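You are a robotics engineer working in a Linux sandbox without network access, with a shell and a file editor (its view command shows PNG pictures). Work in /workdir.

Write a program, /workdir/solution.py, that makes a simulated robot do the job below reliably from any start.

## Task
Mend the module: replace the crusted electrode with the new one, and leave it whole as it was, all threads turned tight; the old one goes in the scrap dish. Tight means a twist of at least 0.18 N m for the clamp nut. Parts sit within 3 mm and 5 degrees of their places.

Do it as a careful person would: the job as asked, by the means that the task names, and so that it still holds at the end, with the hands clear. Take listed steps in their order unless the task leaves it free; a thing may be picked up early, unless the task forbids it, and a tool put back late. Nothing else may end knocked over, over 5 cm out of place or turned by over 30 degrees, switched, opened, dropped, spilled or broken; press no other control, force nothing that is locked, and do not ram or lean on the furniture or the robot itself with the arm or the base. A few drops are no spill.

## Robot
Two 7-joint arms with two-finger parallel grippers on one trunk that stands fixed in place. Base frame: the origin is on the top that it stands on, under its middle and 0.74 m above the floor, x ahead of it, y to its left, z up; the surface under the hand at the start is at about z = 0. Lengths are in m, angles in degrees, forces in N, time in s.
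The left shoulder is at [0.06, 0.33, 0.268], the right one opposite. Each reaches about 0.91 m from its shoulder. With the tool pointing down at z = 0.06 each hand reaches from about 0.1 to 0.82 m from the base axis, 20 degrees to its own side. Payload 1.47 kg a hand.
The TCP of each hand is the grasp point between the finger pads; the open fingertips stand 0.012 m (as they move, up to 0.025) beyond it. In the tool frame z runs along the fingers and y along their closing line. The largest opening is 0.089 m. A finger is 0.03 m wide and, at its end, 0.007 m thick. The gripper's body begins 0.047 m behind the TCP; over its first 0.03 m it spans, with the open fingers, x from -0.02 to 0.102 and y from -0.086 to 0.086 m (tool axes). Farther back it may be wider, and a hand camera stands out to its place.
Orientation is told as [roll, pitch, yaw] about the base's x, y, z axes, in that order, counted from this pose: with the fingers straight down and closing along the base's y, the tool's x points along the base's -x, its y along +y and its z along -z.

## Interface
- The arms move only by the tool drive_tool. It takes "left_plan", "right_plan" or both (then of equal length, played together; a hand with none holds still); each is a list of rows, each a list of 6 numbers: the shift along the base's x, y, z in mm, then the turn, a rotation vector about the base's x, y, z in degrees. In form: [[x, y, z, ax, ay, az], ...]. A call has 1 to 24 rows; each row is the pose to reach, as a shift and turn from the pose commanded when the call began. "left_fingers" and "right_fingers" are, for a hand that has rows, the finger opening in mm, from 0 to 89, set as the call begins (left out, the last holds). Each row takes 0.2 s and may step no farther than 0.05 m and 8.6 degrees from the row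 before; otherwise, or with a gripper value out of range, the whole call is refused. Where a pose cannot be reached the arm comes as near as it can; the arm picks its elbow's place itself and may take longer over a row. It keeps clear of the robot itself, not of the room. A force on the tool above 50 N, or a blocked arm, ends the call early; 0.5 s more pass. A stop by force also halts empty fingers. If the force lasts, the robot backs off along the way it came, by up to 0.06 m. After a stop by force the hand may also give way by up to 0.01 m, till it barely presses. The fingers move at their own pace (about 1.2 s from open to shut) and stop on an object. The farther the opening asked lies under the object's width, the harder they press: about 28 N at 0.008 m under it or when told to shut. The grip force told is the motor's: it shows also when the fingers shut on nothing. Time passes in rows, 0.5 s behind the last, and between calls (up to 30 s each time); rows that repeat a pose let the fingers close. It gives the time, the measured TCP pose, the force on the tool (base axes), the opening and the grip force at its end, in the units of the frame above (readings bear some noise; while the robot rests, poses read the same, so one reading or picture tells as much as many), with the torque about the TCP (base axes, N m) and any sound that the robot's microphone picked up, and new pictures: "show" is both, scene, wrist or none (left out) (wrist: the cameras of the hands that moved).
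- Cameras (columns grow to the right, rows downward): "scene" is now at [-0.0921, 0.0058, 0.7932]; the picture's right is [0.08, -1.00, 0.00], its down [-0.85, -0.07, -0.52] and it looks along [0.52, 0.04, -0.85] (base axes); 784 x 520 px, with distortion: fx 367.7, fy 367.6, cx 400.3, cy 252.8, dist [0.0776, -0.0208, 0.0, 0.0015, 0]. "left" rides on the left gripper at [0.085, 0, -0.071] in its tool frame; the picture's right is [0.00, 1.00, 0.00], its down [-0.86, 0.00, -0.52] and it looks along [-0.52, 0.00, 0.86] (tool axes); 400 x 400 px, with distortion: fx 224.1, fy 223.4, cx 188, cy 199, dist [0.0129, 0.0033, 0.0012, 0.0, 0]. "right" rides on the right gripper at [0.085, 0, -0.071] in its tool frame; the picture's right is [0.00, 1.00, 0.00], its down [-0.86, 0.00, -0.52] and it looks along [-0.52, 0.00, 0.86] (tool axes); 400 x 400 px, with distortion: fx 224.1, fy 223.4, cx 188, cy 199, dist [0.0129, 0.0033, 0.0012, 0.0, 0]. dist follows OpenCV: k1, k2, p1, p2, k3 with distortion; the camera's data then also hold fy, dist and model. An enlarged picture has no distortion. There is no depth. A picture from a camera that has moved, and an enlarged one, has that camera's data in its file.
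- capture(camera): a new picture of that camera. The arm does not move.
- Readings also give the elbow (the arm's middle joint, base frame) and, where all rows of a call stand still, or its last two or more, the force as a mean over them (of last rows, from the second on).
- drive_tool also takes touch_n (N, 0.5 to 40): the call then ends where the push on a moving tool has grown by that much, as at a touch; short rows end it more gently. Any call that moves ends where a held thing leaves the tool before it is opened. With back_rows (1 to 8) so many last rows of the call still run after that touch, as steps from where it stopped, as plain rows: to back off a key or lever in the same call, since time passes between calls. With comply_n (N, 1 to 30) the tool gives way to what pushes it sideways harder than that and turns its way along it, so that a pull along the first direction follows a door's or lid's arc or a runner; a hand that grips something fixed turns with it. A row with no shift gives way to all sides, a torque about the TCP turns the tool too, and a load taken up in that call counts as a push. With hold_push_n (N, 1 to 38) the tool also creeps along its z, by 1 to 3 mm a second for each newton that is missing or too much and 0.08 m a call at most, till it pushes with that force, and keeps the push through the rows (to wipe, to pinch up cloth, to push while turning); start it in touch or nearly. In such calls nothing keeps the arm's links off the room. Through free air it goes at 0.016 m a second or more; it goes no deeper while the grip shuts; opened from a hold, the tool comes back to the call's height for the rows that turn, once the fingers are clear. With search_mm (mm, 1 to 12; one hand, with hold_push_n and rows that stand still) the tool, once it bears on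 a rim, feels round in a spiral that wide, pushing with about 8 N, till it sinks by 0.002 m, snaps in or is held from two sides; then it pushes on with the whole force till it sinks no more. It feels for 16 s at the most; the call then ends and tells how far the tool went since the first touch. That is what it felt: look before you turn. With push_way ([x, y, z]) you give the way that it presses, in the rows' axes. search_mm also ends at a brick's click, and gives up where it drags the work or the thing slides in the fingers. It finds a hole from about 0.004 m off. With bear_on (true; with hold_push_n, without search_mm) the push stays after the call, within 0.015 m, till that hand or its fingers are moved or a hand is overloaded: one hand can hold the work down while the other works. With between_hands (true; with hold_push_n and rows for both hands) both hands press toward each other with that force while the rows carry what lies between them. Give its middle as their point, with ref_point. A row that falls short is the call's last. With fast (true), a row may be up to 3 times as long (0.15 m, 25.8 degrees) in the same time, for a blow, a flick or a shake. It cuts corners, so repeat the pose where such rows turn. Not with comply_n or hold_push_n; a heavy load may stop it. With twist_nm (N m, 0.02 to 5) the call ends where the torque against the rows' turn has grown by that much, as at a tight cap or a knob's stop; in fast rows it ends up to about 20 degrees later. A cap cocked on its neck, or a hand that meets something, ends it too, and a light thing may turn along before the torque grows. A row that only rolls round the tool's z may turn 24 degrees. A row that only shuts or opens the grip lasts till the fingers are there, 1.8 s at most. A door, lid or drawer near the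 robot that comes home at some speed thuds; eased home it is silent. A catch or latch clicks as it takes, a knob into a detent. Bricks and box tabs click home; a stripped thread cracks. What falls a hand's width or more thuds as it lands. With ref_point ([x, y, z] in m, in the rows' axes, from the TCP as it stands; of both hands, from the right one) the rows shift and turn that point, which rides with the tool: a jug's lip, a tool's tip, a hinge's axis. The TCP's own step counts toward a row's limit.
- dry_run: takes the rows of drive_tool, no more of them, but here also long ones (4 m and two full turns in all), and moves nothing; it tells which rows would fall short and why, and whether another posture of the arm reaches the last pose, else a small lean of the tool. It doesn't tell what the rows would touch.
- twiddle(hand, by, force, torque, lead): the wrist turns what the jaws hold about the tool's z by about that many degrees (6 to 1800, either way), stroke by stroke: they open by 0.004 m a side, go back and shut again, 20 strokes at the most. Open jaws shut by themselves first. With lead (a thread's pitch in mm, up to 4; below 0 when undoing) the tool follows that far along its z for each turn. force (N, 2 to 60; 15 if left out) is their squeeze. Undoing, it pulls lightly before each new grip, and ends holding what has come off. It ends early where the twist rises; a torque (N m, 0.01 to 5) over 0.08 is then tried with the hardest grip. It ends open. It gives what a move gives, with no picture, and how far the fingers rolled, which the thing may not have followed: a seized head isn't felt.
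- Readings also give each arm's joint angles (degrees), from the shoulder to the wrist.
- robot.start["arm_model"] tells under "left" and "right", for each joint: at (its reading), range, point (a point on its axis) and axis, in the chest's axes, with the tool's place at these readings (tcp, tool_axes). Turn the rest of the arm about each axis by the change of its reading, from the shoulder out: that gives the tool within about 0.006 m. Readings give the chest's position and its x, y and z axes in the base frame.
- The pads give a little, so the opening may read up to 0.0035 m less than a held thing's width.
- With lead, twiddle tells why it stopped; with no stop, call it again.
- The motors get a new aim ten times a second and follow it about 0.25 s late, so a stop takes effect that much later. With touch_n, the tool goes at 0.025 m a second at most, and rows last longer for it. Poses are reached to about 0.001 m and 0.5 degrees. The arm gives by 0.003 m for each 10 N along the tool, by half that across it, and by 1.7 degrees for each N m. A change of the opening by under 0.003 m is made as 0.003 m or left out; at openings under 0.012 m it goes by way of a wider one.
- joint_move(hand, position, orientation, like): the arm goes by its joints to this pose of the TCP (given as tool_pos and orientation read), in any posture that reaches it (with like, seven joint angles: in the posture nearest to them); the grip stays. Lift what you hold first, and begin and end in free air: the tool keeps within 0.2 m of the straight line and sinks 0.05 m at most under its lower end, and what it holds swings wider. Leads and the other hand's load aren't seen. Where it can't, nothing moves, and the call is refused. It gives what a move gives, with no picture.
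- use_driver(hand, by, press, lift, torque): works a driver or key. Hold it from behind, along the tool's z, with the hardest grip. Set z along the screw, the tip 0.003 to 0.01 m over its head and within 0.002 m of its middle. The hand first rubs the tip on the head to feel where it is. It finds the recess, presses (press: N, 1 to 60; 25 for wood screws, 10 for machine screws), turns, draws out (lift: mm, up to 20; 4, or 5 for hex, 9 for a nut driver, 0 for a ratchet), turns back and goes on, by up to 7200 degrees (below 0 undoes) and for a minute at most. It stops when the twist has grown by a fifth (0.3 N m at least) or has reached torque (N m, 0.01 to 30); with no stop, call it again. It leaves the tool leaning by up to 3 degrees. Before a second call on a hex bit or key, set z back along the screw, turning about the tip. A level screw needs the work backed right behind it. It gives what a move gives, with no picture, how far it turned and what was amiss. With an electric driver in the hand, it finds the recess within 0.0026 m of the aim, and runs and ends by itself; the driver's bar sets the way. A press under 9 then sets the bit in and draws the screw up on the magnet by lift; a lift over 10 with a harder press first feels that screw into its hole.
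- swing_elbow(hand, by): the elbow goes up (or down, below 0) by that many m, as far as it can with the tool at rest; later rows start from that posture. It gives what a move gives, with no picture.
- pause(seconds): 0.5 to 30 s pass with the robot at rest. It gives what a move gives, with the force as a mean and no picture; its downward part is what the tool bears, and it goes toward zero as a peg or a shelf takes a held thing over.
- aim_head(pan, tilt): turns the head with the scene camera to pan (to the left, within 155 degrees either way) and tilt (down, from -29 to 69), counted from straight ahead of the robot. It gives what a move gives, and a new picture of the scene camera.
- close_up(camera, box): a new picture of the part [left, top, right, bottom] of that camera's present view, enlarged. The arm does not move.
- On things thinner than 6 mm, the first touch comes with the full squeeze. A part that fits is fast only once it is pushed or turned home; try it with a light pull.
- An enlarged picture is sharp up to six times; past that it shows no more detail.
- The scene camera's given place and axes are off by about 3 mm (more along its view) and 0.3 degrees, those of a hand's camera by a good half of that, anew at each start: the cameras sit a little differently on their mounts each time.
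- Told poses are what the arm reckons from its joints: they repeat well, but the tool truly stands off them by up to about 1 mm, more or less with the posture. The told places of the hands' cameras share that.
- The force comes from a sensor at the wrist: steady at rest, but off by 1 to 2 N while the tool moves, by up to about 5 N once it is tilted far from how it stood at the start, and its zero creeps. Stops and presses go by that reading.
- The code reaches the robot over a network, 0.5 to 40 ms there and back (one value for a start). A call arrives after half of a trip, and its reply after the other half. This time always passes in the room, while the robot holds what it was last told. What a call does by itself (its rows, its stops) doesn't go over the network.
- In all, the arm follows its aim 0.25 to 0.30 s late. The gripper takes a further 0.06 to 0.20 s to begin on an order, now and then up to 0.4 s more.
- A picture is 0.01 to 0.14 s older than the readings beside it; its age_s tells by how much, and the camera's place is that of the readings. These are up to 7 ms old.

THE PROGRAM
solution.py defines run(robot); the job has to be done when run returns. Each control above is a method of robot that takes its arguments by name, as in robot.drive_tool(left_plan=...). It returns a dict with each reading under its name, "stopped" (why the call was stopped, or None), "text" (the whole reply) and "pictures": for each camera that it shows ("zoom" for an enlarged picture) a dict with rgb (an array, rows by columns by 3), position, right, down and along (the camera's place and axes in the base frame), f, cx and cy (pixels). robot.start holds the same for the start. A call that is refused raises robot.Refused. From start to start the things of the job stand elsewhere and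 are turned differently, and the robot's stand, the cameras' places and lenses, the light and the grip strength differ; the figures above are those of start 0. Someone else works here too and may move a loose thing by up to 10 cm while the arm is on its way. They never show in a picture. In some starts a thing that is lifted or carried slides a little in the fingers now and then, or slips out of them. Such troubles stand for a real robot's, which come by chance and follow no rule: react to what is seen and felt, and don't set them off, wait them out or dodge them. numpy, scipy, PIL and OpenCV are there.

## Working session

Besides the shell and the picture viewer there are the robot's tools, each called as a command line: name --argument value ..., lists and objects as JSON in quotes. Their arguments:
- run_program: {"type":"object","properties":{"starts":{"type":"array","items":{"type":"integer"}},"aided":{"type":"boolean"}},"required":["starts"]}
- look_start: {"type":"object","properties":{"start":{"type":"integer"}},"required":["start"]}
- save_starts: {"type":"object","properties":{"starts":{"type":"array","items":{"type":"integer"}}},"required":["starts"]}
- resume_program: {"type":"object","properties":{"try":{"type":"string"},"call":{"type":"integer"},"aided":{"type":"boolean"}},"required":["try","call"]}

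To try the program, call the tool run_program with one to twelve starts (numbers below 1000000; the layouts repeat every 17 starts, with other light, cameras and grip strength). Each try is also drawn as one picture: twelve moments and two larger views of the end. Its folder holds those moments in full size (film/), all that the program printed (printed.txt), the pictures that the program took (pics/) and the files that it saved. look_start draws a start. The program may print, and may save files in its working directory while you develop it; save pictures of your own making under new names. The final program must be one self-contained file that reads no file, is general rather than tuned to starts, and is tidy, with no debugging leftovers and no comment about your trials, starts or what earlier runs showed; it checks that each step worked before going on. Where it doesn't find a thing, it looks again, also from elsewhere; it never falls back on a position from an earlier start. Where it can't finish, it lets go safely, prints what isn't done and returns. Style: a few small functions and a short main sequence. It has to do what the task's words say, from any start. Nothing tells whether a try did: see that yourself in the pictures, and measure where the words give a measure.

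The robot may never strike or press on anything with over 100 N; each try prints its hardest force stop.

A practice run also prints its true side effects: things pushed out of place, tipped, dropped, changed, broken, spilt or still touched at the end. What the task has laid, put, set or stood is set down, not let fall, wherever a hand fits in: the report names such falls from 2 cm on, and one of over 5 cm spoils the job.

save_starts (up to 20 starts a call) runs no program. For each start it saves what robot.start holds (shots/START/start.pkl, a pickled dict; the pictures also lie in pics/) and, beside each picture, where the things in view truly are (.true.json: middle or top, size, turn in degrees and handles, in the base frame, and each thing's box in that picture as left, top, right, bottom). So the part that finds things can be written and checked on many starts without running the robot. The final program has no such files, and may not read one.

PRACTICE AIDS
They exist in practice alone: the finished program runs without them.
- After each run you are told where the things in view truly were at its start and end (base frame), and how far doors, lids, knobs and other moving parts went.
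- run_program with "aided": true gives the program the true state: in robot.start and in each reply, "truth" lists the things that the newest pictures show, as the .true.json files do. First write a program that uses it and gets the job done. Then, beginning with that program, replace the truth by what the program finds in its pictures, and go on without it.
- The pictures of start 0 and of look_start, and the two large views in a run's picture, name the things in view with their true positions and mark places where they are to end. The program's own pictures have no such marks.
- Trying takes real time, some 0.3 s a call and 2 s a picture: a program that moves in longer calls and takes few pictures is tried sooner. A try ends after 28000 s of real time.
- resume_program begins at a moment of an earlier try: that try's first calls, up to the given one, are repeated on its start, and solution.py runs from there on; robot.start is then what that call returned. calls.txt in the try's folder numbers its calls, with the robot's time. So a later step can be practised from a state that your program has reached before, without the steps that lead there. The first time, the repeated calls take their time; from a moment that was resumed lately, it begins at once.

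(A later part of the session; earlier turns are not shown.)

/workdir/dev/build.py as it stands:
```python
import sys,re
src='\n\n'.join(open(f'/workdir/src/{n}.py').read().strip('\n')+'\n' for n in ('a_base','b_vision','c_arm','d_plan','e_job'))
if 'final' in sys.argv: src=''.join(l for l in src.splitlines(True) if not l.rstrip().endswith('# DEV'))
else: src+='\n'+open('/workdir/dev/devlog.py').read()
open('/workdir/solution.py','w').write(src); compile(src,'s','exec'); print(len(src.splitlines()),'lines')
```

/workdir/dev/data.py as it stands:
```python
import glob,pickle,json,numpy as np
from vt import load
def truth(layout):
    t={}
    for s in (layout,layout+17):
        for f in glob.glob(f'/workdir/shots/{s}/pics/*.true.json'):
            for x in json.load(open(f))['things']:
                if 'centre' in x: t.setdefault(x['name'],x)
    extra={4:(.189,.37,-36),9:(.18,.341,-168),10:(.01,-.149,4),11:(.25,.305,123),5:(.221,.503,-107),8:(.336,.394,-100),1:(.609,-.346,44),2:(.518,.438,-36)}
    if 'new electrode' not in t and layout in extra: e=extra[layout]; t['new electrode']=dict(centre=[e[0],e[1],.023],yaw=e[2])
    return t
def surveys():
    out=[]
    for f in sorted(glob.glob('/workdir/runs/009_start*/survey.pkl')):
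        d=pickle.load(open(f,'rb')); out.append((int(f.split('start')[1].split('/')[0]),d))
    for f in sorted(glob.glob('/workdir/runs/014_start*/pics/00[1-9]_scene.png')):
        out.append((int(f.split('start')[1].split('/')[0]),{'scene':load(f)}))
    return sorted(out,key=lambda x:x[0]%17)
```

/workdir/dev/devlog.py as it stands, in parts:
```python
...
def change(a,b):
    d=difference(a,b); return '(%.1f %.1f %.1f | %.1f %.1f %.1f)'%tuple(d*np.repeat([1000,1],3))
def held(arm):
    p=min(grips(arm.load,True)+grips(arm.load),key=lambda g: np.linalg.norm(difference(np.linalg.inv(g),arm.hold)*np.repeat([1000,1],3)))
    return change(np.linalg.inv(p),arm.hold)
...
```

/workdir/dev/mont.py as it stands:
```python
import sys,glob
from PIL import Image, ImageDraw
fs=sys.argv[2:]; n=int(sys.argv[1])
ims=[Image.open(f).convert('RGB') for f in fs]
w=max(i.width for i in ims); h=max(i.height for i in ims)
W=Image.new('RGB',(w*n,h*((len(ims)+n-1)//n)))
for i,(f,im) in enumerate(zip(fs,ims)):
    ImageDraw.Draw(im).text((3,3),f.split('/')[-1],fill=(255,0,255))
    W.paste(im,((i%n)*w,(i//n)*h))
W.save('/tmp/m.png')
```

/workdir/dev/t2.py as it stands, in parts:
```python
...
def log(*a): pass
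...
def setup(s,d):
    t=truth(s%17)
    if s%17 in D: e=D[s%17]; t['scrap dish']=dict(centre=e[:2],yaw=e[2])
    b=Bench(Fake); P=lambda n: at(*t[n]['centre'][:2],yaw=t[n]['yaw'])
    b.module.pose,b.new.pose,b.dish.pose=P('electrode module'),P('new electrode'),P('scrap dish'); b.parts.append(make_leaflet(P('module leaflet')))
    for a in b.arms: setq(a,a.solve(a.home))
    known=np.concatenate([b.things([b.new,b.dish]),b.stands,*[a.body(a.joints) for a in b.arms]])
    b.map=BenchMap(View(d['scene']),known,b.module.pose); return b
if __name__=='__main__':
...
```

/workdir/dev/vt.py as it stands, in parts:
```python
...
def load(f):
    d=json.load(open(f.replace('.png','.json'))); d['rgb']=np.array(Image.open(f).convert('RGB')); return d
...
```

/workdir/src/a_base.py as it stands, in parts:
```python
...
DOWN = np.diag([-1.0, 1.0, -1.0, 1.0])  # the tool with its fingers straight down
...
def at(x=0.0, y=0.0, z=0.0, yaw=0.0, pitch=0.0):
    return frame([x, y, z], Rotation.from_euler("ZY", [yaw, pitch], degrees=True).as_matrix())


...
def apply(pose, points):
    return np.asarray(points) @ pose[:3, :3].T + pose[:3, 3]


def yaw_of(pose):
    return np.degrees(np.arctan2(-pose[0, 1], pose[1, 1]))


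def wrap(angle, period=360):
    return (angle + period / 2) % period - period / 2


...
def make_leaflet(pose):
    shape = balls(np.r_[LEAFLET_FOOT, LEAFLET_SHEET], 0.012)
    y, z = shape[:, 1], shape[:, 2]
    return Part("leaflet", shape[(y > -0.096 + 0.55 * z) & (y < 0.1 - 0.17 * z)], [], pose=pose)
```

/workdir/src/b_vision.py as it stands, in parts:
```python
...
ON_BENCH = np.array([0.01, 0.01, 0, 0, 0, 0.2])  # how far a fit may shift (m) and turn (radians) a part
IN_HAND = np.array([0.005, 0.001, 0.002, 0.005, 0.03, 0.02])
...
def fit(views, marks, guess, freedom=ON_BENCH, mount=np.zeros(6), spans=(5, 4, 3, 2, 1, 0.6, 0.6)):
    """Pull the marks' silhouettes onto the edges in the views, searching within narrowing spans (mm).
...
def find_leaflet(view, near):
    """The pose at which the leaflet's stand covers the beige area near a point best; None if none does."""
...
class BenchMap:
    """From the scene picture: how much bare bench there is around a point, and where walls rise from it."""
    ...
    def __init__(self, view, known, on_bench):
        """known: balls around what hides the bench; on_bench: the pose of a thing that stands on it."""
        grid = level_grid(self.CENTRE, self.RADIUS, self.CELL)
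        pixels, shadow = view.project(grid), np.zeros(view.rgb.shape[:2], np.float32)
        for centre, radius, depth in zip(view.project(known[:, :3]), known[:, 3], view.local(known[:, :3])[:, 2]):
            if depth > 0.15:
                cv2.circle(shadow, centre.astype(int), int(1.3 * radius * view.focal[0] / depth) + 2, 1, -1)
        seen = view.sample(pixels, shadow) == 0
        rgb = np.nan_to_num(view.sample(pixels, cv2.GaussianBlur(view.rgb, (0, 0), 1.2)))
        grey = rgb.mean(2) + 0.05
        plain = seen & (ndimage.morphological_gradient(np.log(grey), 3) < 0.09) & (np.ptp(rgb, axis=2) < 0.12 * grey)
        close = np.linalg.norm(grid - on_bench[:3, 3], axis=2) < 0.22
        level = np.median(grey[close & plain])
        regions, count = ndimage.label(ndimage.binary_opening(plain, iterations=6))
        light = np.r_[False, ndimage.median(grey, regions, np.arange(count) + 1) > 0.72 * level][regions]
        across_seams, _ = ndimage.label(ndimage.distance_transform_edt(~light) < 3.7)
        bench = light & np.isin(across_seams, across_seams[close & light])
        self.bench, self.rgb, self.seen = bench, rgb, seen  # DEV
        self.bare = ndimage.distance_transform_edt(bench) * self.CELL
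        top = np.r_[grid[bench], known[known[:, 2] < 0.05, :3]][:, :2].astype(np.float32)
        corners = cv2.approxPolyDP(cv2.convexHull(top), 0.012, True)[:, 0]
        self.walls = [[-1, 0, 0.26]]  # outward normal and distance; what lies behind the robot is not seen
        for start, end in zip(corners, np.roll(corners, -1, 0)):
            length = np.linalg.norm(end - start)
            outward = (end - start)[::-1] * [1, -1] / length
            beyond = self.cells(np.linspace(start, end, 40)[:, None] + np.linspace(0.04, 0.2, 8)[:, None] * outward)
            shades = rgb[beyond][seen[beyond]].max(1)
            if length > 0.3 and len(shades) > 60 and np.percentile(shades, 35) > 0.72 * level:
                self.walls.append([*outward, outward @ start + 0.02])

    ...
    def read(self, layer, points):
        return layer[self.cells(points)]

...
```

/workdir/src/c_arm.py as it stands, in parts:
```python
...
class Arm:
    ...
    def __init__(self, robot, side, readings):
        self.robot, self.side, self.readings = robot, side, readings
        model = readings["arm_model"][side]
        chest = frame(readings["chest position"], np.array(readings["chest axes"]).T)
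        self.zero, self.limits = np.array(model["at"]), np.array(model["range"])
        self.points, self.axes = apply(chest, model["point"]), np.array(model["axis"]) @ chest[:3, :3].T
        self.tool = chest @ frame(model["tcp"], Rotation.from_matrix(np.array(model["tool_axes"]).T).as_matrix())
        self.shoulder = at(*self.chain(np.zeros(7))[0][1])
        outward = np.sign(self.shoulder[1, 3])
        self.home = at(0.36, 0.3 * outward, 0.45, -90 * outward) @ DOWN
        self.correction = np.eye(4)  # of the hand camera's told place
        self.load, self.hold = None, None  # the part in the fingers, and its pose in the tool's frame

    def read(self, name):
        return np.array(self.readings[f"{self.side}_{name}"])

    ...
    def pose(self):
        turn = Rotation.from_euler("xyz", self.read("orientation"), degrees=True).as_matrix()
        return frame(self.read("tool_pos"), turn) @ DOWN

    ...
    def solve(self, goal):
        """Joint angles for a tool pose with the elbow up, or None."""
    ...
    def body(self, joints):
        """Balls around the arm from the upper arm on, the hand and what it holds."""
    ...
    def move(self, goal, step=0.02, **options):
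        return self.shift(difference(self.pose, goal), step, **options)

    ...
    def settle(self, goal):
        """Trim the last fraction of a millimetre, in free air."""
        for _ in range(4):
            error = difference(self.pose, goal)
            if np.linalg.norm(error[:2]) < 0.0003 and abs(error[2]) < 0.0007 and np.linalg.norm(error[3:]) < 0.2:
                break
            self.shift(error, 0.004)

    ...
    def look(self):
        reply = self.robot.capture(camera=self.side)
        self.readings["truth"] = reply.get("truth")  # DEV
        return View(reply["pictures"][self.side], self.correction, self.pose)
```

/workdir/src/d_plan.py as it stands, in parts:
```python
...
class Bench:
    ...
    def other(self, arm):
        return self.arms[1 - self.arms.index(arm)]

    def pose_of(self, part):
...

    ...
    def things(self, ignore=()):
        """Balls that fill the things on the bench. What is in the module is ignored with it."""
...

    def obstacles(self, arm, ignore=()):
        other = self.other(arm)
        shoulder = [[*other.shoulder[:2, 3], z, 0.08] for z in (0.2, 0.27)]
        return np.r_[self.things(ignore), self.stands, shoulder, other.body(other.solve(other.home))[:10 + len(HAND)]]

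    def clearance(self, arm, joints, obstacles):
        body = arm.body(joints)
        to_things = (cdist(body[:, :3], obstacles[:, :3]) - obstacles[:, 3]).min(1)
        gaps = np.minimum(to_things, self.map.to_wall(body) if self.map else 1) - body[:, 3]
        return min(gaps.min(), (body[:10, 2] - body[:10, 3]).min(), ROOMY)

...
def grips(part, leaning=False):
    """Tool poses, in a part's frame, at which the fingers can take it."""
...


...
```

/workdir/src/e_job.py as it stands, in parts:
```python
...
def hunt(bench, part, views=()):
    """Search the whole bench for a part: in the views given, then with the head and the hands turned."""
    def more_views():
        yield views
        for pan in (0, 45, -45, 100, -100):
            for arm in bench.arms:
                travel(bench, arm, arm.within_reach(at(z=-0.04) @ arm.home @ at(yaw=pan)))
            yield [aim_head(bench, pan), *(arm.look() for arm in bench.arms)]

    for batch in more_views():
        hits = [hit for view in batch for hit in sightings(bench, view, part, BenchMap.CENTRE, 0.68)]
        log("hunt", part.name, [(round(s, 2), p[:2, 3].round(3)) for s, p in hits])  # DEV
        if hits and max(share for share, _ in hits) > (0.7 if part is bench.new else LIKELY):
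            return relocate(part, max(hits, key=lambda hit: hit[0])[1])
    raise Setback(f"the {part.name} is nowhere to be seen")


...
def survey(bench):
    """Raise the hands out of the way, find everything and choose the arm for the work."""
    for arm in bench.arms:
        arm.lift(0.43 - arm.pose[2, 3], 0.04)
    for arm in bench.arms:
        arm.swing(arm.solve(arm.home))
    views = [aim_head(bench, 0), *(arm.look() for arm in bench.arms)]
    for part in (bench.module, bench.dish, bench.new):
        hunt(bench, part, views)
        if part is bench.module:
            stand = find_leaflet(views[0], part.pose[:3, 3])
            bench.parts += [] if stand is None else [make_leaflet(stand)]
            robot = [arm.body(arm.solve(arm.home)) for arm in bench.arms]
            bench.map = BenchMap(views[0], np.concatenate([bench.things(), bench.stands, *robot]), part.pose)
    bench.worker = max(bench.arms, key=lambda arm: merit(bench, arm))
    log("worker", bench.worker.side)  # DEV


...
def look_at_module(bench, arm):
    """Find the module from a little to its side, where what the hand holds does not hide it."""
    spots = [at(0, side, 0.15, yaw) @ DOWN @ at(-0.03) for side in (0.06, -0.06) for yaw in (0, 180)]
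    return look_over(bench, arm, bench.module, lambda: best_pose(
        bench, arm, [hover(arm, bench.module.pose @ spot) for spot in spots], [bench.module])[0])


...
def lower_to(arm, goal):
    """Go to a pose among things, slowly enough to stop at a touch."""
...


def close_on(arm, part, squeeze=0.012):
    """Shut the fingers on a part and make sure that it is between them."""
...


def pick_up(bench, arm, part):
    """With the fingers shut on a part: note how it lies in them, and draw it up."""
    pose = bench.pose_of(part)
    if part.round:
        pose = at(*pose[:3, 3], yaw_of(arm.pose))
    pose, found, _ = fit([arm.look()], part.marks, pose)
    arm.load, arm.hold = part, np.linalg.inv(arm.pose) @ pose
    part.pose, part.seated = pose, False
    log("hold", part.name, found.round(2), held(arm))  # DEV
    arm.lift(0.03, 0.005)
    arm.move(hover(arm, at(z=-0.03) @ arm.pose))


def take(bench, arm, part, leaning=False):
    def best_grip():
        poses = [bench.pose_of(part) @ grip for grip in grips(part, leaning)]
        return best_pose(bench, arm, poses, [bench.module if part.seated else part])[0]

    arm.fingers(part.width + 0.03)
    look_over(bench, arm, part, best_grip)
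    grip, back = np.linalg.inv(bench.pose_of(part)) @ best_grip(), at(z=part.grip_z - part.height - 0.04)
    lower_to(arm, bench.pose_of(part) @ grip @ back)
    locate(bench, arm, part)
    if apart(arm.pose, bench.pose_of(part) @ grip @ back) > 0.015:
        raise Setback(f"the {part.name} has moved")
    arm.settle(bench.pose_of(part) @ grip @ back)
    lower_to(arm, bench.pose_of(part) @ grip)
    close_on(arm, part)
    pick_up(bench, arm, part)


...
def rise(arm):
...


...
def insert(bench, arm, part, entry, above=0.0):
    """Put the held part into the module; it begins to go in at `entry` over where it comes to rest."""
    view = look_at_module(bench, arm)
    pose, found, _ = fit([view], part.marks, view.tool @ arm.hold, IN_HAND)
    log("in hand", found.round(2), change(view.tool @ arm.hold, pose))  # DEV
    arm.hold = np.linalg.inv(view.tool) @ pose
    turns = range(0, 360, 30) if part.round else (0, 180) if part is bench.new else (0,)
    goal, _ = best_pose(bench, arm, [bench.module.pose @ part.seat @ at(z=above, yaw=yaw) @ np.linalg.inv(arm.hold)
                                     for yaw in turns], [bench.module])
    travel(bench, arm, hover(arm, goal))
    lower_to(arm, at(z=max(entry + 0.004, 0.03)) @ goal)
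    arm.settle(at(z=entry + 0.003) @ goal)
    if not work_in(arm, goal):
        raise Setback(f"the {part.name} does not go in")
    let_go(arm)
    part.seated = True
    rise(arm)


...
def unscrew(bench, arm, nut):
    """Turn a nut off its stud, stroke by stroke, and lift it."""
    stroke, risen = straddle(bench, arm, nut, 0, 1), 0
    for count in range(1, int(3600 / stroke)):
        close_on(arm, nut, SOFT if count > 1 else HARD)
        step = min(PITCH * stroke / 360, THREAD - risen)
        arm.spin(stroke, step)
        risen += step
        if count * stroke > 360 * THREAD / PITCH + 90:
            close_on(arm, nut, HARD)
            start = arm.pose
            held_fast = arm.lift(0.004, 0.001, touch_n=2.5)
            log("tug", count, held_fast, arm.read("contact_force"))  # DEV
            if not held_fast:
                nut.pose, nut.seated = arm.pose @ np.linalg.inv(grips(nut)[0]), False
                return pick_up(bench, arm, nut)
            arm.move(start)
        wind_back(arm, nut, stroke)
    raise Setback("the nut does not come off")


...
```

```bash
cd /workdir; python3 - <<'E'
s=open('/workdir/src/b_vision.py').read()
s=s.replace('''on_bench: the pose of a thing that stands on it."""''','''on_bench: poses of things that stand on it."""''')
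s=s.replace("close = np.linalg.norm(grid - on_bench[:3, 3], axis=2) < 0.22","close = np.any([np.linalg.norm(grid - pose[:3, 3], axis=2) < 0.18 for pose in on_bench], axis=0)")
open('/workdir/src/b_vision.py','w').write(s)
s=open('/workdir/src/e_job.py').read()
a=s.index("    for part in (bench.module, bench.dish, bench.new):"); b=s.index("    bench.worker = max(")
s=s[:a]+'''    hunt(bench, bench.module, views)
    stand = find_leaflet(views[0], bench.module.pose[:3, 3])
    bench.parts += [] if stand is None else [make_leaflet(stand)]
    hunt(bench, bench.dish, views)
    hunt(bench, bench.new, views)
    known = np.concatenate([bench.things(), bench.stands, *(arm.at_home for arm in bench.arms)])
    bench.map = BenchMap(views[0], known, [part.pose for part in (bench.module, bench.dish, bench.new)])
'''+s[b:]
open('/workdir/src/e_job.py','w').write(s)
s=open('/workdir/src/c_arm.py').read()
s=s.replace('''in the tool's frame

''','''in the tool's frame
        self.at_home = np.r_[self.body(self.solve(self.home)), [[*self.shoulder[:2, 3], z, 0.08] for z in (0.2, 0.27)]]

''',1)
open('/workdir/src/c_arm.py','w').write(s)
s=open('/workdir/src/d_plan.py').read()
a=s.index("        other = self.other(arm)\n        shoulder"); b=s.index("    def clearance(")
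s=s[:a]+"        return np.r_[self.things(ignore), self.stands, self.other(arm).at_home]\n\n"+s[b:]
open('/workdir/src/d_plan.py','w').write(s)
s=open('/workdir/dev/t2.py').read()
s=s.replace("b.module.pose); return b","[b.module.pose,b.new.pose,b.dish.pose]); return b")
s=s.replace("known=np.concatenate([b.things([b.new,b.dish]),b.stands,*[a.body(a.joints) for a in b.arms]])","known=np.concatenate([b.things(),b.stands,*[a.at_home for a in b.arms]])")
open('/workdir/dev/t2.py','w').write(s)
E
python3 dev/build.py; python3 dev/t2.py
```

```text
1117 lines
16 left  merit 0.051 0.043 strokes [320, 320] new 0.014 dish [0.03, -1.0] 0.7s
15 left  merit 0.051 -1.000 strokes [320, 320] new 0.030 dish [0.03, 0.003] 1.0s
14 left  merit 0.047 -1.000 strokes [320, 320] new -1.000 dish [0.03, -0.034] lean left -1.000 0 lean right 0.030 50 1.3s
13 left  merit 0.047 0.047 strokes [320, 320] new -1.000 dish [0.028, 0.03] lean left 0.030 35 lean right -1.000 0 1.3s
12 right merit -0.030 0.032 strokes [320, 320] new 0.030 dish [0.009, 0.03] 1.1s
11 left  merit 0.047 0.047 strokes [320, 320] new -1.000 dish [0.03, -1.0] lean left 0.030 35 lean right 0.030 0 1.2s
10 left  merit 0.043 0.043 strokes [320, 320] new -0.054 dish [0.03, -1.0] lean left 0.030 50 lean right 0.020 50 0.9s
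 9 left  merit 0.045 0.027 strokes [320, 320] new -1.000 dish [0.03, 0.008] lean left 0.005 35 lean right 0.008 20 1.0s
 8 right merit 0.041 0.044 strokes [320, 320] new -1.000 dish [0.03, 0.03] lean left 0.030 20 lean right 0.030 20 1.3s
 7 left  merit 0.051 0.047 strokes [320, 320] new 0.030 dish [0.023, 0.03] 0.9s
 6 left  merit 0.051 -0.003 strokes [320, 320] new 0.026 dish [0.03, 0.029] 0.8s
 5 left  merit 0.051 -0.996 strokes [320, 320] new 0.011 dish [0.013, 0.03] 1.1s
 4 left  merit 0.042 0.039 strokes [320, 200] new -1.000 dish [0.03, -1.0] lean left 0.030 35 lean right 0.030 35 1.4s
 3 right merit 0.030 0.034 strokes [320, 320] new -1.000 dish [-0.005, 0.03] lean left 0.030 20 lean right 0.007 35there is no room to set the bar down 1.2s
 2 left  merit 0.038 -0.996 strokes [320, 320] new 0.001 dish [0.021, 0.03] lean left 0.024 50 lean right -1.000 0 1.6s
 1 right merit -0.996 0.047 strokes [320, 320] new 0.023 dish [0.03, 0.03]there is no room to set the bar down 1.1s
 0 left  merit 0.051 0.047 strokes [320, 320] new 0.025 dish [0.03, 0.03] 0.8s
```

```bash
cd /workdir; python3 - <<'E'
s=open('/workdir/src/e_job.py').read()
s=s.replace("[part.pose for part in (bench.module, bench.dish, bench.new)])","[bench.module.pose, bench.dish.pose, at(0.13, 0.13), at(0.13, -0.13)])")
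open('/workdir/src/e_job.py','w').write(s)
s=open('/workdir/src/b_vision.py').read()
s=s.replace('''on_bench: poses of things that stand on it."""''','''on_bench: places that are surely on it."""''')
open('/workdir/src/b_vision.py','w').write(s)
s=open('/workdir/dev/t2.py').read()
s=s.replace("[b.module.pose,b.new.pose,b.dish.pose]); return b","[b.module.pose,b.dish.pose,at(.13,.13),at(.13,-.13)]); return b")
open('/workdir/dev/t2.py','w').write(s)
E
python3 dev/build.py; python3 dev/t2.py
```

```text
1117 lines
16 left  merit 0.051 0.043 strokes [320, 320] new 0.014 dish [0.03, -1.0] 0.8s
15 left  merit 0.051 -1.000 strokes [320, 320] new 0.030 dish [0.03, 0.003] 1.1s
14 left  merit 0.047 -0.996 strokes [320, 320] new -1.000 dish [0.03, 0.03] lean left -1.000 0 lean right 0.030 50 1.5s
13 left  merit 0.047 0.047 strokes [320, 320] new -1.000 dish [0.028, 0.03] lean left 0.030 35 lean right -1.000 0 1.4s
12 right merit -0.030 0.032 strokes [320, 320] new 0.030 dish [0.009, 0.03] 1.2s
11 left  merit 0.047 0.047 strokes [320, 320] new -1.000 dish [0.03, -1.0] lean left 0.030 35 lean right 0.030 0 1.3s
10 left  merit 0.043 0.043 strokes [320, 320] new -0.054 dish [0.03, -1.0] lean left 0.030 50 lean right 0.020 50 1.0s
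 9 left  merit 0.045 0.027 strokes [320, 320] new -1.000 dish [0.03, 0.008] lean left 0.005 35 lean right 0.008 20 1.1s
 8 right merit 0.041 0.044 strokes [320, 320] new -1.000 dish [0.03, 0.03] lean left 0.030 20 lean right 0.030 20 1.4s
 7 left  merit 0.051 0.047 strokes [320, 320] new 0.030 dish [0.023, 0.03] 1.0s
 6 left  merit 0.051 -0.003 strokes [320, 320] new 0.026 dish [0.03, 0.029] 0.8s
 5 left  merit 0.051 -0.996 strokes [320, 320] new 0.011 dish [0.013, 0.03] 1.1s
 4 left  merit 0.042 0.039 strokes [320, 200] new -1.000 dish [0.03, -1.0] lean left 0.030 35 lean right 0.030 35 1.4s
 3 right merit 0.030 0.047 strokes [320, 320] new -1.000 dish [0.03, 0.03] lean left 0.030 20 lean right 0.007 35there is no room to set the bar down 1.4s
 2 left  merit 0.038 -0.996 strokes [320, 320] new 0.001 dish [0.021, 0.03] lean left 0.024 50 lean right -1.000 0 1.7s
 1 right merit -0.996 0.051 strokes [320, 320] new 0.023 dish [0.03, 0.03]there is no room to set the bar down 1.0s
 0 left  merit 0.051 0.047 strokes [320, 320] new 0.025 dish [0.03, 0.03] 0.8s
```

run_program --starts '[0]' --aided true

```text
start 0: the program crashed; ended at 14 s after 7 calls; force stops 0; side effects: none; picture: runs/015_start0/film.png
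truly, at the start (base frame, m): electrode module middle [0.478, -0.039, 0.061], turned 167.0 degrees; sodium electrode middle [0.533, -0.051, 0.076], turned 167.0 degrees; new electrode middle [0.732, 0.093, 0.023], turned -27.0 degrees; chloride electrode middle [0.478, -0.039, 0.076], turned 167.0 degrees; calcium electrode middle [0.451, -0.033, 0.076], turned 167.0 degrees; reference electrode middle [0.424, -0.027, 0.076], turned 167.0 degrees; clamp bar middle [0.478, -0.039, 0.105], turned 167.0 degrees; clamp nut middle [0.564, -0.058, 0.119], turned 167.0 degrees; clamp nut middle [0.392, -0.02, 0.119], turned 167.0 degrees; electrode cover middle [0.478, -0.039, 0.1], turned 167.0 degrees; crusted electrode middle [0.506, -0.045, 0.076], turned 167.0 degrees; dish top [0.226, -0.074, 0.004], turned 142.0 degrees; module leaflet middle [0.558, -0.283, 0.133], turned -166.0 degrees; scrap dish middle [0.226, -0.074, 0.013], turned 142.0 degrees
truly, at the end (base frame, m): electrode module middle [0.478, -0.039, 0.061], turned 167.0 degrees; sodium electrode middle [0.533, -0.051, 0.076], turned 167.0 degrees; new electrode middle [0.732, 0.093, 0.023], turned -27.0 degrees; chloride electrode middle [0.478, -0.039, 0.076], turned 167.0 degrees; calcium electrode middle [0.451, -0.033, 0.076], turned 167.0 degrees; reference electrode middle [0.424, -0.027, 0.076], turned 167.0 degrees; clamp bar middle [0.478, -0.039, 0.105], turned 167.0 degrees; clamp nut middle [0.564, -0.058, 0.119], turned 167.0 degrees; clamp nut middle [0.392, -0.02, 0.119], turned 167.0 degrees; electrode cover middle [0.478, -0.039, 0.1], turned 167.0 degrees; crusted electrode middle [0.506, -0.045, 0.076], turned 167.0 degrees; dish top [0.226, -0.074, 0.004], turned 142.0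 degrees; module leaflet middle [0.558, -0.283, 0.133], turned -166.0 degrees
Traceback (most recent call last):
  File "solution.py", line 1091, in run
    attempt(bench, *step)
    ~~~~~~~^^^^^^^^^^^^^^
  File "solution.py", line 1069, in attempt
    return step(bench, *arguments)
  File "solution.py", line 721, in survey
    hunt(bench, bench.module, views)
    ~~~~^^^^^^^^^^^^^^^^^^^^^^^^^^^^
  File "solution.py", line 701, in hunt
    hits = [hit for view in batch for hit in sightings(bench, view, part, BenchMap.CENTRE, 0.68)]
                                             ~~~~~~~~~^^^^^^^^^^^^^^^^^^^^^^^^^^^^^^^^^^^^^^^^^^
  File "solution.py", line 686, in sightings
    taken = bench.things([part])
  File "solution.py", line 556, in things
    if self.pose_of(part) is not None and part not in ignore
       ~~~~~~~~~~~~^^^^^^
  File "solution.py", line 543, in pose_of
    return self.module.pose @ part.seat if part.seated else part.pose
           ~~~~~~~~~~~~~~~~~^~~~~~~~~~~
ValueError: matmul: Input operand 0 does not have enough dimensions (has 0, gufunc core with signature (n?,k),(k,m?)->(n?,m?) requires 1)
```

```bash
cd /workdir; python3 - <<'E'
s=open('/workdir/src/d_plan.py').read()
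s=s.replace('''                               if self.pose_of(part) is not None and part not in ignore
                               and not (part.seated and self.module in ignore)]''','''                               if (self.module if part.seated else part).pose is not None
                               and part not in ignore and not (part.seated and self.module in ignore)]''')
open('/workdir/src/d_plan.py','w').write(s)
E
python3 dev/build.py; python3 -m pyflakes solution.py
```

```text
1117 lines
python3.13: No module named pyflakes
```

View /tmp/m.png

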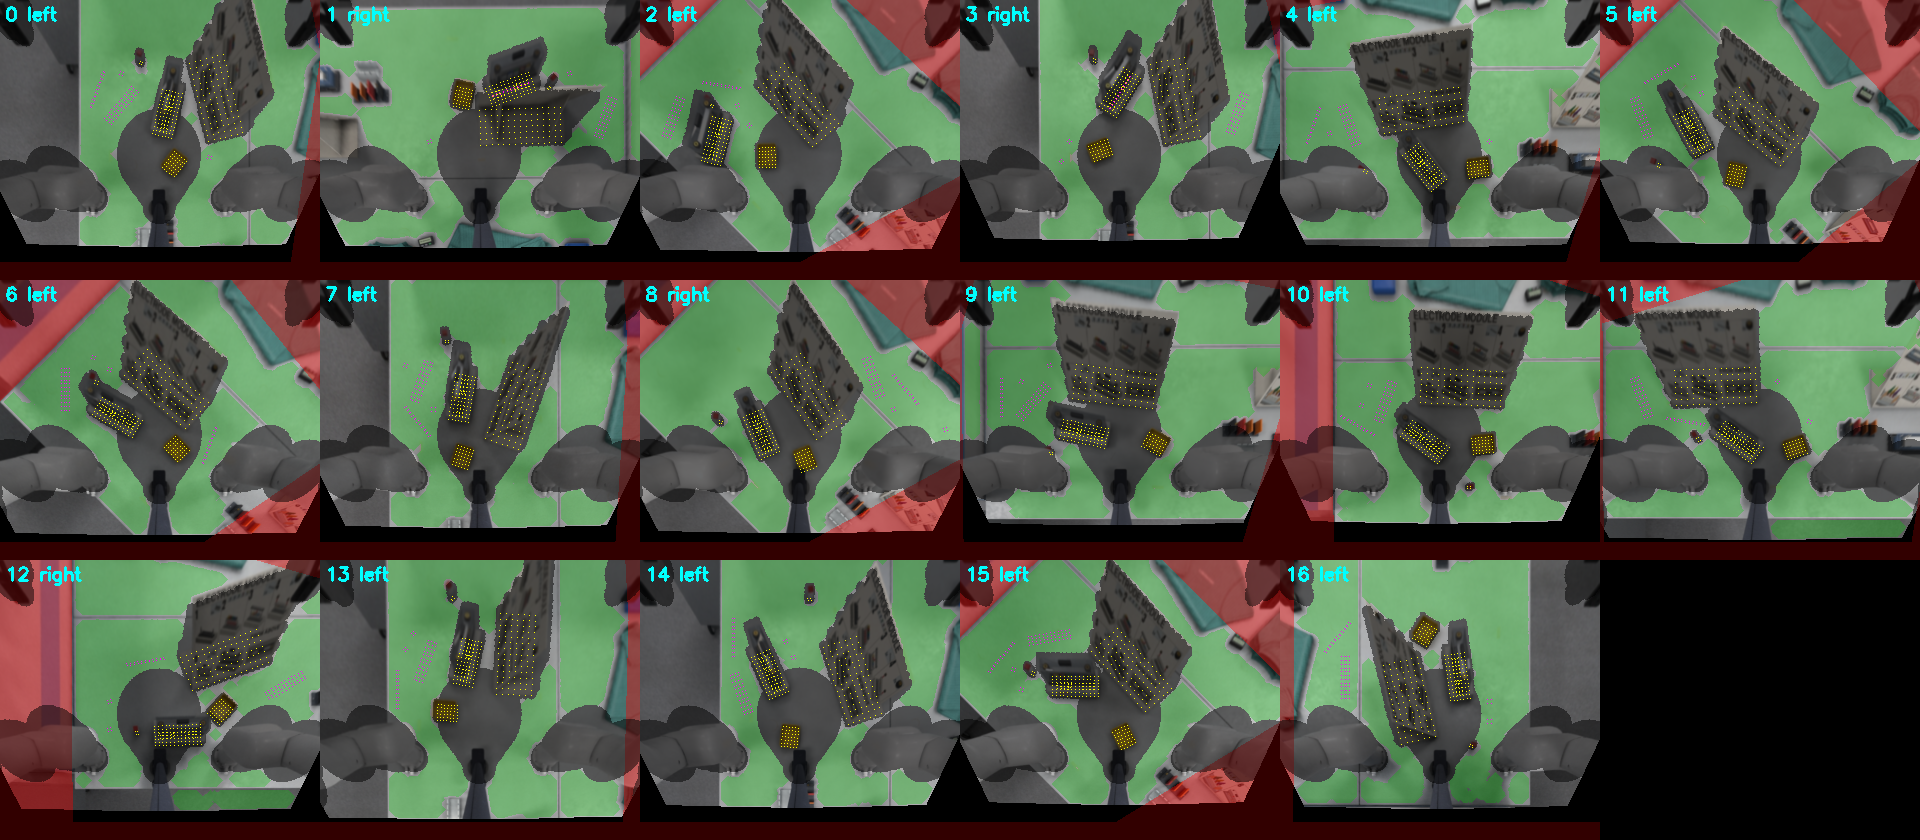

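run_program --starts '[0]' --aided true

```text
start 0: the program ran to its end; ended at 570 s after 195 calls; force stops 0; side effects: none; picture: runs/016_start0/film.png
truly, at the start (base frame, m): electrode module middle [0.478, -0.039, 0.061], turned 167.0 degrees; sodium electrode middle [0.533, -0.051, 0.076], turned 167.0 degrees; new electrode middle [0.732, 0.093, 0.023], turned -27.0 degrees; chloride electrode middle [0.478, -0.039, 0.076], turned 167.0 degrees; calcium electrode middle [0.451, -0.033, 0.076], turned 167.0 degrees; reference electrode middle [0.424, -0.027, 0.076], turned 167.0 degrees; clamp bar middle [0.478, -0.039, 0.105], turned 167.0 degrees; clamp nut middle [0.564, -0.058, 0.119], turned 167.0 degrees; clamp nut middle [0.392, -0.02, 0.119], turned 167.0 degrees; electrode cover middle [0.478, -0.039, 0.1], turned 167.0 degrees; crusted electrode middle [0.506, -0.045, 0.076], turned 167.0 degrees; dish top [0.226, -0.074, 0.004], turned 142.0 degrees; module leaflet middle [0.558, -0.283, 0.133], turned -166.0 degrees; scrap dish middle [0.226, -0.074, 0.013], turned 142.0 degrees
truly, at the end (base frame, m): electrode module middle [0.478, -0.038, 0.061], turned 167.0 degrees; sodium electrode middle [0.532, -0.05, 0.076], turned 167.0 degrees; new electrode middle [0.732, 0.093, 0.023], turned -27.0 degrees; chloride electrode middle [0.478, -0.038, 0.076], turned 167.0 degrees; calcium electrode middle [0.45, -0.032, 0.076], turned 167.0 degrees; reference electrode middle [0.423, -0.026, 0.076], turned 167.0 degrees; clamp bar middle [0.478, -0.038, 0.105], turned 167.0 degrees; clamp nut middle [0.563, -0.058, 0.119], turned 167.0 degrees; clamp nut middle [0.392, -0.019, 0.119], turned 167.0 degrees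; electrode cover middle [0.522, 0.186, 0.055], turned 140.0 degrees; crusted electrode middle [0.505, -0.044, 0.076], turned 167.0 degrees; dish top [0.226, -0.074, 0.004], turned 142.0 degrees; module leaflet middle [0.558, -0.283, 0.133], turned -166.0 degrees
 198.5 SETBACK the module is not where it is looked for
 320.4 SETBACK the module is not where it is looked for
 438.3 SETBACK the module is not where it is looked for
 559.2 SETBACK the module is not where it is looked for
Stopped because the module is not where it is looked for. Not done: take a nut off, take a nut off, take the bar off, find the crusted electrode, scrap the crusted electrode, fit the new electrode, put the bar on, put a nut on, tighten it, put a nut on, tighten it, put the cover on, draw the hands back
```

```bash
cd /workdir; ls runs/016_start0 runs/016_start0/pics | tr '\n' ' ' | cut -c1-900; echo; head -50 runs/016_start0/log.txt | cut -c1-260
```

```text
runs/016_start0: calls.txt film film.png log.txt pics printed.txt solution.py  runs/016_start0/pics: 000_left.json 000_left.png 000_right.json 000_right.png 000_scene.json 000_scene.png 007_scene.json 007_scene.png 008_left.json 008_left.png 009_right.json 009_right.png 012_left.json 012_left.png 017_left.json 017_left.png 020_left.json 020_left.png 024_left.json 024_left.png 027_left.json 027_left.png 031_left.json 031_left.png 033_left.json 033_left.png 041_left.json 041_left.png 058_left.json 058_left.png 062_scene.json 062_scene.png 063_left.json 063_left.png 064_right.json 064_right.png 067_left.json 067_left.png 071_scene.json 071_scene.png 072_left.json 072_left.png 073_right.json 073_right.png 076_left.json 076_left.png 080_scene.json 080_scene.png 081_left.json 081_left.png 082_right.json 082_right.png 085_left.json 085_left.png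 088_scene.json 088_scene.png 089_left.json 089_lef

   0.0 == find the parts
  13.3 hunt module [(0.82, array([ 0.481, -0.035])), (0.85, array([ 0.477, -0.036])), (0.9, array([ 0.477, -0.039]))]
  13.3 hunt dish [(0.77, array([ 0.23, -0.07])), (0.65, array([ 0.227, -0.072])), (0.48, array([ 0.228, -0.058])), (0.71, array([ 0.224, -0.072])), (0.46, array([ 0.221, -0.085]))]
  13.3 hunt new electrode [(1.0, array([0.733, 0.098])), (0.94, array([0.733, 0.097])), (0.49, array([-0.109, -0.053])), (0.49, array([-0.122, -0.053])), (0.46, array([-0.165, -0.051])), (1.0, array([0.731, 0.096])), (0.96, array([0.731, 0.096])), (0.69, array
  13.3 worker left
  13.3 == measure the module
  13.3 travel left [0.0]
  34.9 locate module [0.22 0.48 0.5  1.  ] 0.55 (1.2 0.7 -0.0 | -0.0 -0.0 -179.5) truth err 0.1 0.5 yaw 0.5 z 0.061 tilt 0
  34.9 travel left [0.0]
  47.9 calibrate [0.56 0.42 0.96 1.  ] (1.1 0.2 0.3 | -0.0 -0.1 -0.1) truth err 0.5 0.5 yaw 0.3 z 0.061 tilt 0
  47.9 == take the cover off
  49.6 travel left [0.0]
  55.5 locate module [0.79 0.91 1.   1.  ] 0.93 (0.2 0.3 -0.0 | 0.0 0.0 0.0) truth err 0.6 0.8 yaw 0.4 z 0.061 tilt 0
  56.3 locate module [0.81 0.9  1.   1.  ] 0.93 (0.0 -0.0 -0.0 | 0.0 0.0 -0.0) truth err 0.6 0.8 yaw 0.4 z 0.061 tilt 0
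  62.5 gap cover 0.0141 27.8 [ 0.3 -3.6  0.1]
  62.5 hold cover [0.4] (3.4 1.1 0.4 | -0.4 -0.0 -0.3)
  66.3 travel left [0.0]
  83.3 set_down cover True (-0.5 0.0 -0.0 | 0.1 0.2 0.1)
  87.0 == take a nut off
  88.4 travel left [0.0]
  95.3 locate module [0.44 0.4  0.41] 0.41 (-0.6 0.2 -0.0 | -0.0 0.0 -0.1) truth err -0.0 -0.0 yaw 0.2 z 0.061 tilt 0
  95.3 hunt module []
  95.3 travel left [0.0]
 102.5 travel right [0.0]
 103.4 hunt module [(0.99, array([ 0.481, -0.034])), (0.47, array([0.322, 0.032])), (0.47, array([ 0.478, -0.036])), (0.56, array([ 0.476, -0.038])), (0.49, array([ 0.314, -0.062])), (0.46, array([ 0.341, -0.091]))]
 103.4 travel left [0.0]
 119.5 locate module [0.39 0.35 0.06] 0.27 (-2.8 -4.2 -0.0 | -0.0 0.0 -0.4) truth err -0.0 -0.3 yaw -0.0 z 0.061 tilt 0
 119.5 hunt module []
 119.5 travel left [0.0]
 126.6 travel right [0.0]
 127.4 hunt module [(0.99, array([ 0.481, -0.034])), (0.47, array([ 0.311, -0.042])), (0.5, array([0.322, 0.033])), (0.56, array([ 0.476, -0.038])), (0.46, array([ 0.341, -0.091]))]
 127.4 travel left [0.0]
 143.2 locate module [0.38 0.35 0.07] 0.27 (-2.7 -4.2 -0.0 | -0.0 0.0 -0.4) truth err 0.0 -0.3 yaw 0.0 z 0.061 tilt 0
 143.2 hunt module []
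 143.2 travel left [0.0]
 150.5 travel right [0.0]
 151.3 hunt module [(0.99, array([ 0.481, -0.034])), (0.45, array([ 0.312, -0.043])), (0.48, array([ 0.478, -0.036])), (0.56, array([ 0.476, -0.038])), (0.49, array([ 0.314, -0.062])), (0.47, array([ 0.341, -0.091]))]
 151.3 travel left [0.0]
 167.1 locate module [0.42 0.38 0.08] 0.29 (-2.9 -4.2 -0.0 | -0.0 0.0 -0.4) truth err -0.2 -0.3 yaw -0.0 z 0.061 tilt 0
 167.1 hunt module []
 167.1 travel left [0.0]
 174.5 travel right [0.0]
 175.3 hunt module [(0.99, array([ 0.481, -0.034])), (0.49, array([ 0.478, -0.037])), (0.48, array([0.322, 0.033])), (0.56, array([ 0.476, -0.038])), (0.49, array([ 0.315, -0.062])), (0.47, array([ 0.341, -0.091]))]
 175.3 travel left [0.0]
 190.6 locate module [0.45 0.38 0.01] 0.28 (-2.9 -4.1 -0.0 | -0.0 0.0 -0.4) truth err -0.1 -0.2 yaw -0.0 z 0.061 tilt 0
 190.6 hunt module []
 190.6 travel left [0.0]
 197.8 travel right [0.0]
 198.5 hunt module [(0.99, array([ 0.481, -0.034])), (0.47, array([ 0.478, -0.035])), (0.56, array([ 0.476, -0.038])), (0.47, array([ 0.315, -0.062])), (0.46, array([ 0.341, -0.091]))]
 198.5 SETBACK the module is not where it is looked for
```

```bash
cd /workdir; cd runs/016_start0/pics; python3 ../../../dev/mont.py 4 012_left.png 017_left.png 020_left.png 024_left.png 031_left.png 033_left.png 041_left.png 058_left.png; cat ../calls.txt | head -60 | cut -c1-150
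```

```text
1 1.4 s drive_tool
2 2.6 s drive_tool
3 8.0 s joint_move
4 13.3 s joint_move
5 14.4 s aim_head
6 14.4 s capture
7 14.4 s capture
8 34.9 s joint_move
9 34.9 s capture
10 38.8 s joint_move
11 39.6 s drive_tool
12 40.3 s drive_tool
13 40.3 s capture
14 41.7 s drive_tool
15 42.9 s drive_tool
16 42.9 s capture
17 44.2 s drive_tool
18 45.4 s drive_tool
19 45.4 s capture
20 46.8 s drive_tool
21 47.9 s drive_tool
22 47.9 s capture
23 49.6 s drive_tool
24 55.5 s joint_move
25 55.5 s capture
26 56.3 s drive_tool
27 56.3 s capture
28 57.1 s drive_tool
29 57.9 s drive_tool
30 58.6 s drive_tool
31 59.4 s drive_tool
32 61.1 s drive_tool
33 62.5 s drive_tool
34 62.5 s capture
35 64.5 s drive_tool
36 66.3 s drive_tool
37 73.2 s joint_move
38 78.0 s drive_tool
39 80.9 s drive_tool
40 83.3 s drive_tool
41 84.5 s drive_tool
42 85.9 s drive_tool
43 87.0 s drive_tool
44 88.4 s drive_tool
45 95.3 s joint_move
46 95.3 s capture
47 102.5 s joint_move
48 103.4 s joint_move
49 104.5 s aim_head
50 104.5 s capture
51 104.5 s capture
52 119.5 s joint_move
53 119.5 s capture
54 126.6 s joint_move
55 127.4 s joint_move
56 128.4 s aim_head
57 128.4 s capture
58 128.5 s capture
59 143.2 s joint_move
60 143.2 s capture
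```

View /tmp/m.png

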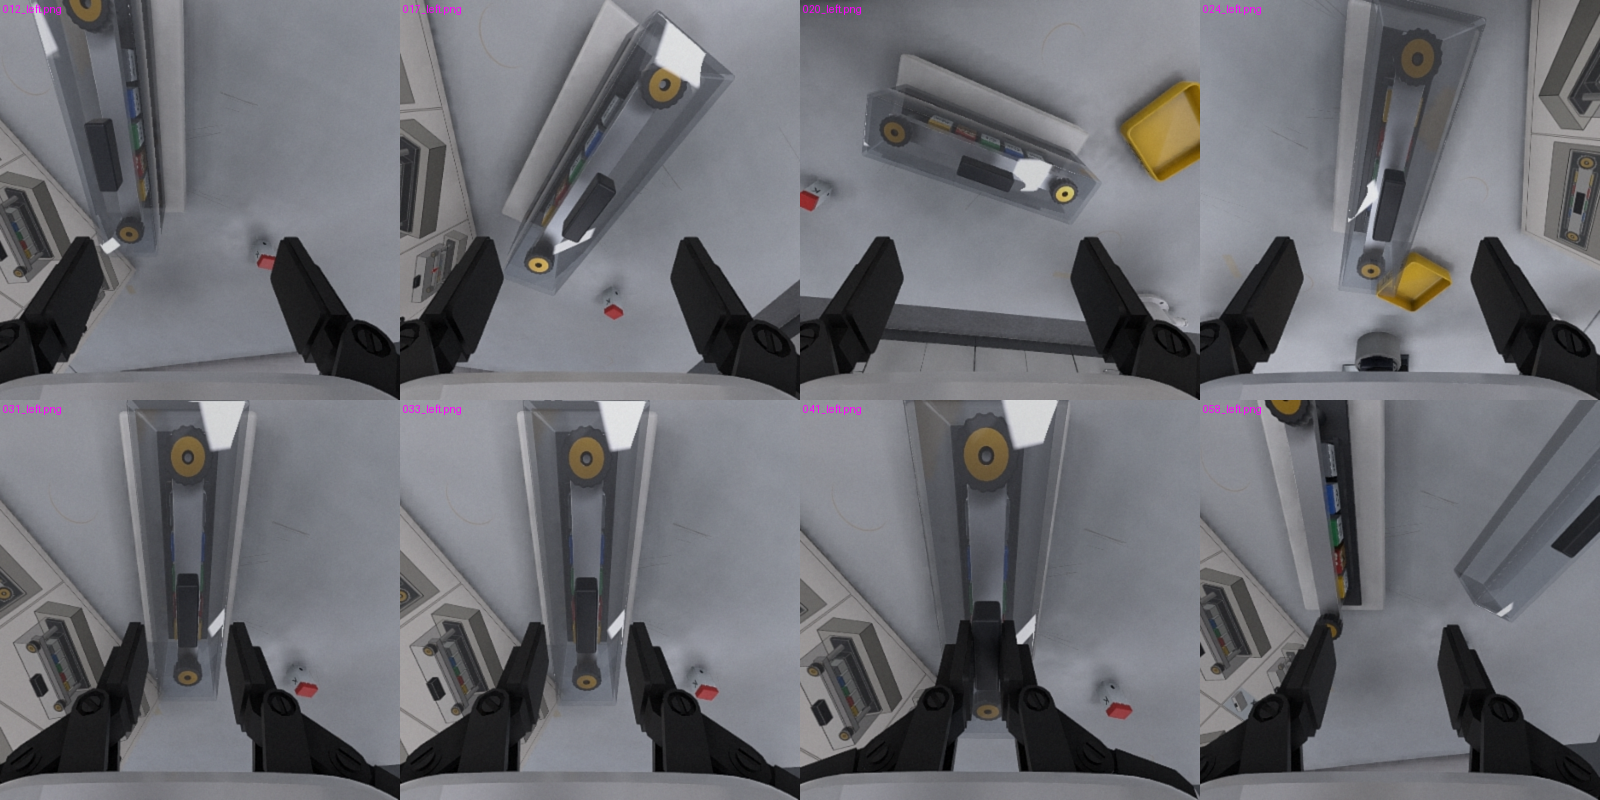

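```bash
cd /workdir; python3 - <<'E'
s=open('/workdir/src/e_job.py').read()
s=s.replace('''    """Find the module from a little to its side, where what the hand holds does not hide it."""
    spots = [at(0, side, 0.15, yaw) @ DOWN @ at(-0.03) for side in (0.06, -0.06) for yaw in (0, 180)]
''','''    """Find the module with the hand crosswise over it, so that what it holds hides little."""
    spots = [at(z=0.19, yaw=yaw) @ DOWN @ at(-0.075) for yaw in (90, 270)]
''')
s=s.replace('''    arm.settle(bench.pose_of(part) @ grip @ back)
    lower_to(arm, bench.pose_of(part) @ grip)
''','''    arm.move(bench.pose_of(part) @ grip @ back)
    lower_to(arm, bench.pose_of(part) @ grip)
    arm.settle(bench.pose_of(part) @ grip)
    log("at grip", change(bench.pose_of(part) @ grip, arm.pose))  # DEV
''')
a=s.index("def pick_up("); b=s.index("def take(")
s=s[:a]+'''def measure_hold(arm, view, freedom):
    """Refine how the held part lies in the fingers, if enough of it shows."""
    pose, found, _ = fit([view], arm.load.marks, view.tool @ arm.hold, freedom)
    log("hold", arm.load.name, found.round(2), change(arm.hold, np.linalg.inv(view.tool) @ pose), held(arm))  # DEV
    if found.mean() > 0.6:
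        arm.hold = np.linalg.inv(view.tool) @ pose


def pick_up(arm, part, pose):
    """With the fingers shut on a part that stands at a pose: note how it lies in them, and draw it up."""
    part.pose, part.seated = pose, False
    x, _, z = (np.linalg.inv(arm.pose) @ pose)[:3, 3]
    square = at(*apply(arm.pose, [x, 0, z]), yaw_of(pose) - wrap(yaw_of(pose) - yaw_of(arm.pose), 1 if part.round else 90))
    arm.load, arm.hold = part, np.linalg.inv(arm.pose) @ square
    measure_hold(arm, arm.look(), ON_BENCH)
    rise(arm)


'''+s[b:]
s=s.replace("    close_on(arm, part)\n    pick_up(bench, arm, part)","    close_on(arm, part)\n    pick_up(arm, part, bench.pose_of(part))")
s=s.replace('''                nut.pose, nut.seated = arm.pose @ np.linalg.inv(grips(nut)[0]), False
                return pick_up(bench, arm, nut)''','''                return pick_up(arm, nut, arm.pose @ np.linalg.inv(grips(nut)[0]))''')
s=s.replace('''    view = look_at_module(bench, arm)
    pose, found, _ = fit([view], part.marks, view.tool @ arm.hold, IN_HAND)
    log("in hand", found.round(2), change(view.tool @ arm.hold, pose))  # DEV
    arm.hold = np.linalg.inv(view.tool) @ pose
''','''    measure_hold(arm, look_at_module(bench, arm), IN_HAND)
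''')
s=s.replace("    grip, back = np.linalg.inv(bench.pose_of(part)) @ best_grip(),","    grip, back = np.linalg.inv(bench.pose_of(part)) @ best_grip(),")
s=s.replace("[bench.things(), bench.stands, *(arm.at_home","[bench.things(), bench.stands[bench.stands[:, 2] < 0.3], *(arm.at_home")
s=s.replace('''    square = at(*apply(arm.pose, [x, 0, z]), yaw_of(pose) - wrap(yaw_of(pose) - yaw_of(arm.pose), 1 if part.round else 90))
''','''    yaw = yaw_of(arm.pose) + (0 if part.round else 90 * round((yaw_of(pose) - yaw_of(arm.pose)) / 90))
    square = at(*apply(arm.pose, [x, 0, z]), yaw)
''')
s=s.replace('''        log("hunt", part.name, [(round(s, 2), p[:2, 3].round(3)) for s, p in hits])  # DEV''','''        log("hunt", part.name, ["%.2f %.3f %.3f" % (s, *p[:2, 3]) for s, p in sorted(hits, key=lambda h: -h[0])[:6]])  # DEV''')
open('/workdir/src/e_job.py','w').write(s)
s=open('/workdir/dev/t2.py').read()
s=s.replace("b.things(),b.stands,*","b.things(),b.stands[b.stands[:,2]<.3],*")
open('/workdir/dev/t2.py','w').write(s)
E
python3 dev/build.py
```

```text
1121 lines
```

run_program --starts '[0]' --aided true

```text
start 0: the program ran to its end; ended at 966 s after 504 calls; force stops 0; side effects: em cover is still touched; picture: runs/017_start0/film.png
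truly, at the start (base frame, m): electrode module middle [0.478, -0.039, 0.061], turned 167.0 degrees; sodium electrode middle [0.533, -0.051, 0.076], turned 167.0 degrees; new electrode middle [0.732, 0.093, 0.023], turned -27.0 degrees; chloride electrode middle [0.478, -0.039, 0.076], turned 167.0 degrees; calcium electrode middle [0.451, -0.033, 0.076], turned 167.0 degrees; reference electrode middle [0.424, -0.027, 0.076], turned 167.0 degrees; clamp bar middle [0.478, -0.039, 0.105], turned 167.0 degrees; clamp nut middle [0.564, -0.058, 0.119], turned 167.0 degrees; clamp nut middle [0.392, -0.02, 0.119], turned 167.0 degrees; electrode cover middle [0.478, -0.039, 0.1], turned 167.0 degrees; crusted electrode middle [0.506, -0.045, 0.076], turned 167.0 degrees; dish top [0.226, -0.074, 0.004], turned 142.0 degrees; module leaflet middle [0.558, -0.283, 0.133], turned -166.0 degrees; scrap dish middle [0.226, -0.074, 0.013], turned 142.0 degrees
truly, at the end (base frame, m): electrode module middle [0.477, -0.039, 0.061], turned 167.0 degrees; sodium electrode middle [0.532, -0.051, 0.076], turned 167.0 degrees; new electrode middle [0.504, -0.045, 0.076], turned -13.0 degrees; chloride electrode middle [0.477, -0.038, 0.076], turned 167.0 degrees; calcium electrode middle [0.45, -0.032, 0.076], turned 167.0 degrees; reference electrode middle [0.423, -0.025, 0.076], turned 167.0 degrees; clamp bar middle [0.477, -0.039, 0.105], turned 167.0 degrees; clamp nut middle [0.563, -0.059, 0.119], turned 96.0 degrees; clamp nut middle [0.391, -0.019, 0.119], turned -83.0 degrees; electrode cover middle [0.478, -0.038, 0.227], turned 167.0 degrees; crusted electrode middle [0.227, -0.075, 0.027], turned -173.0 degrees; dish top [0.226, -0.075, 0.004], turned 142.0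 degrees; module leaflet middle [0.558, -0.283, 0.133], turned -166.0 degrees; scrap dish middle [0.226, -0.075, 0.013], turned 142.0 degrees
 851.4 SETBACK the cover does not go in
 893.2 SETBACK the cover does not go in
 926.1 SETBACK the cover does not go in
 961.9 SETBACK the cover does not go in
Stopped because the cover does not go in. Not done: put the cover on, draw the hands back
```

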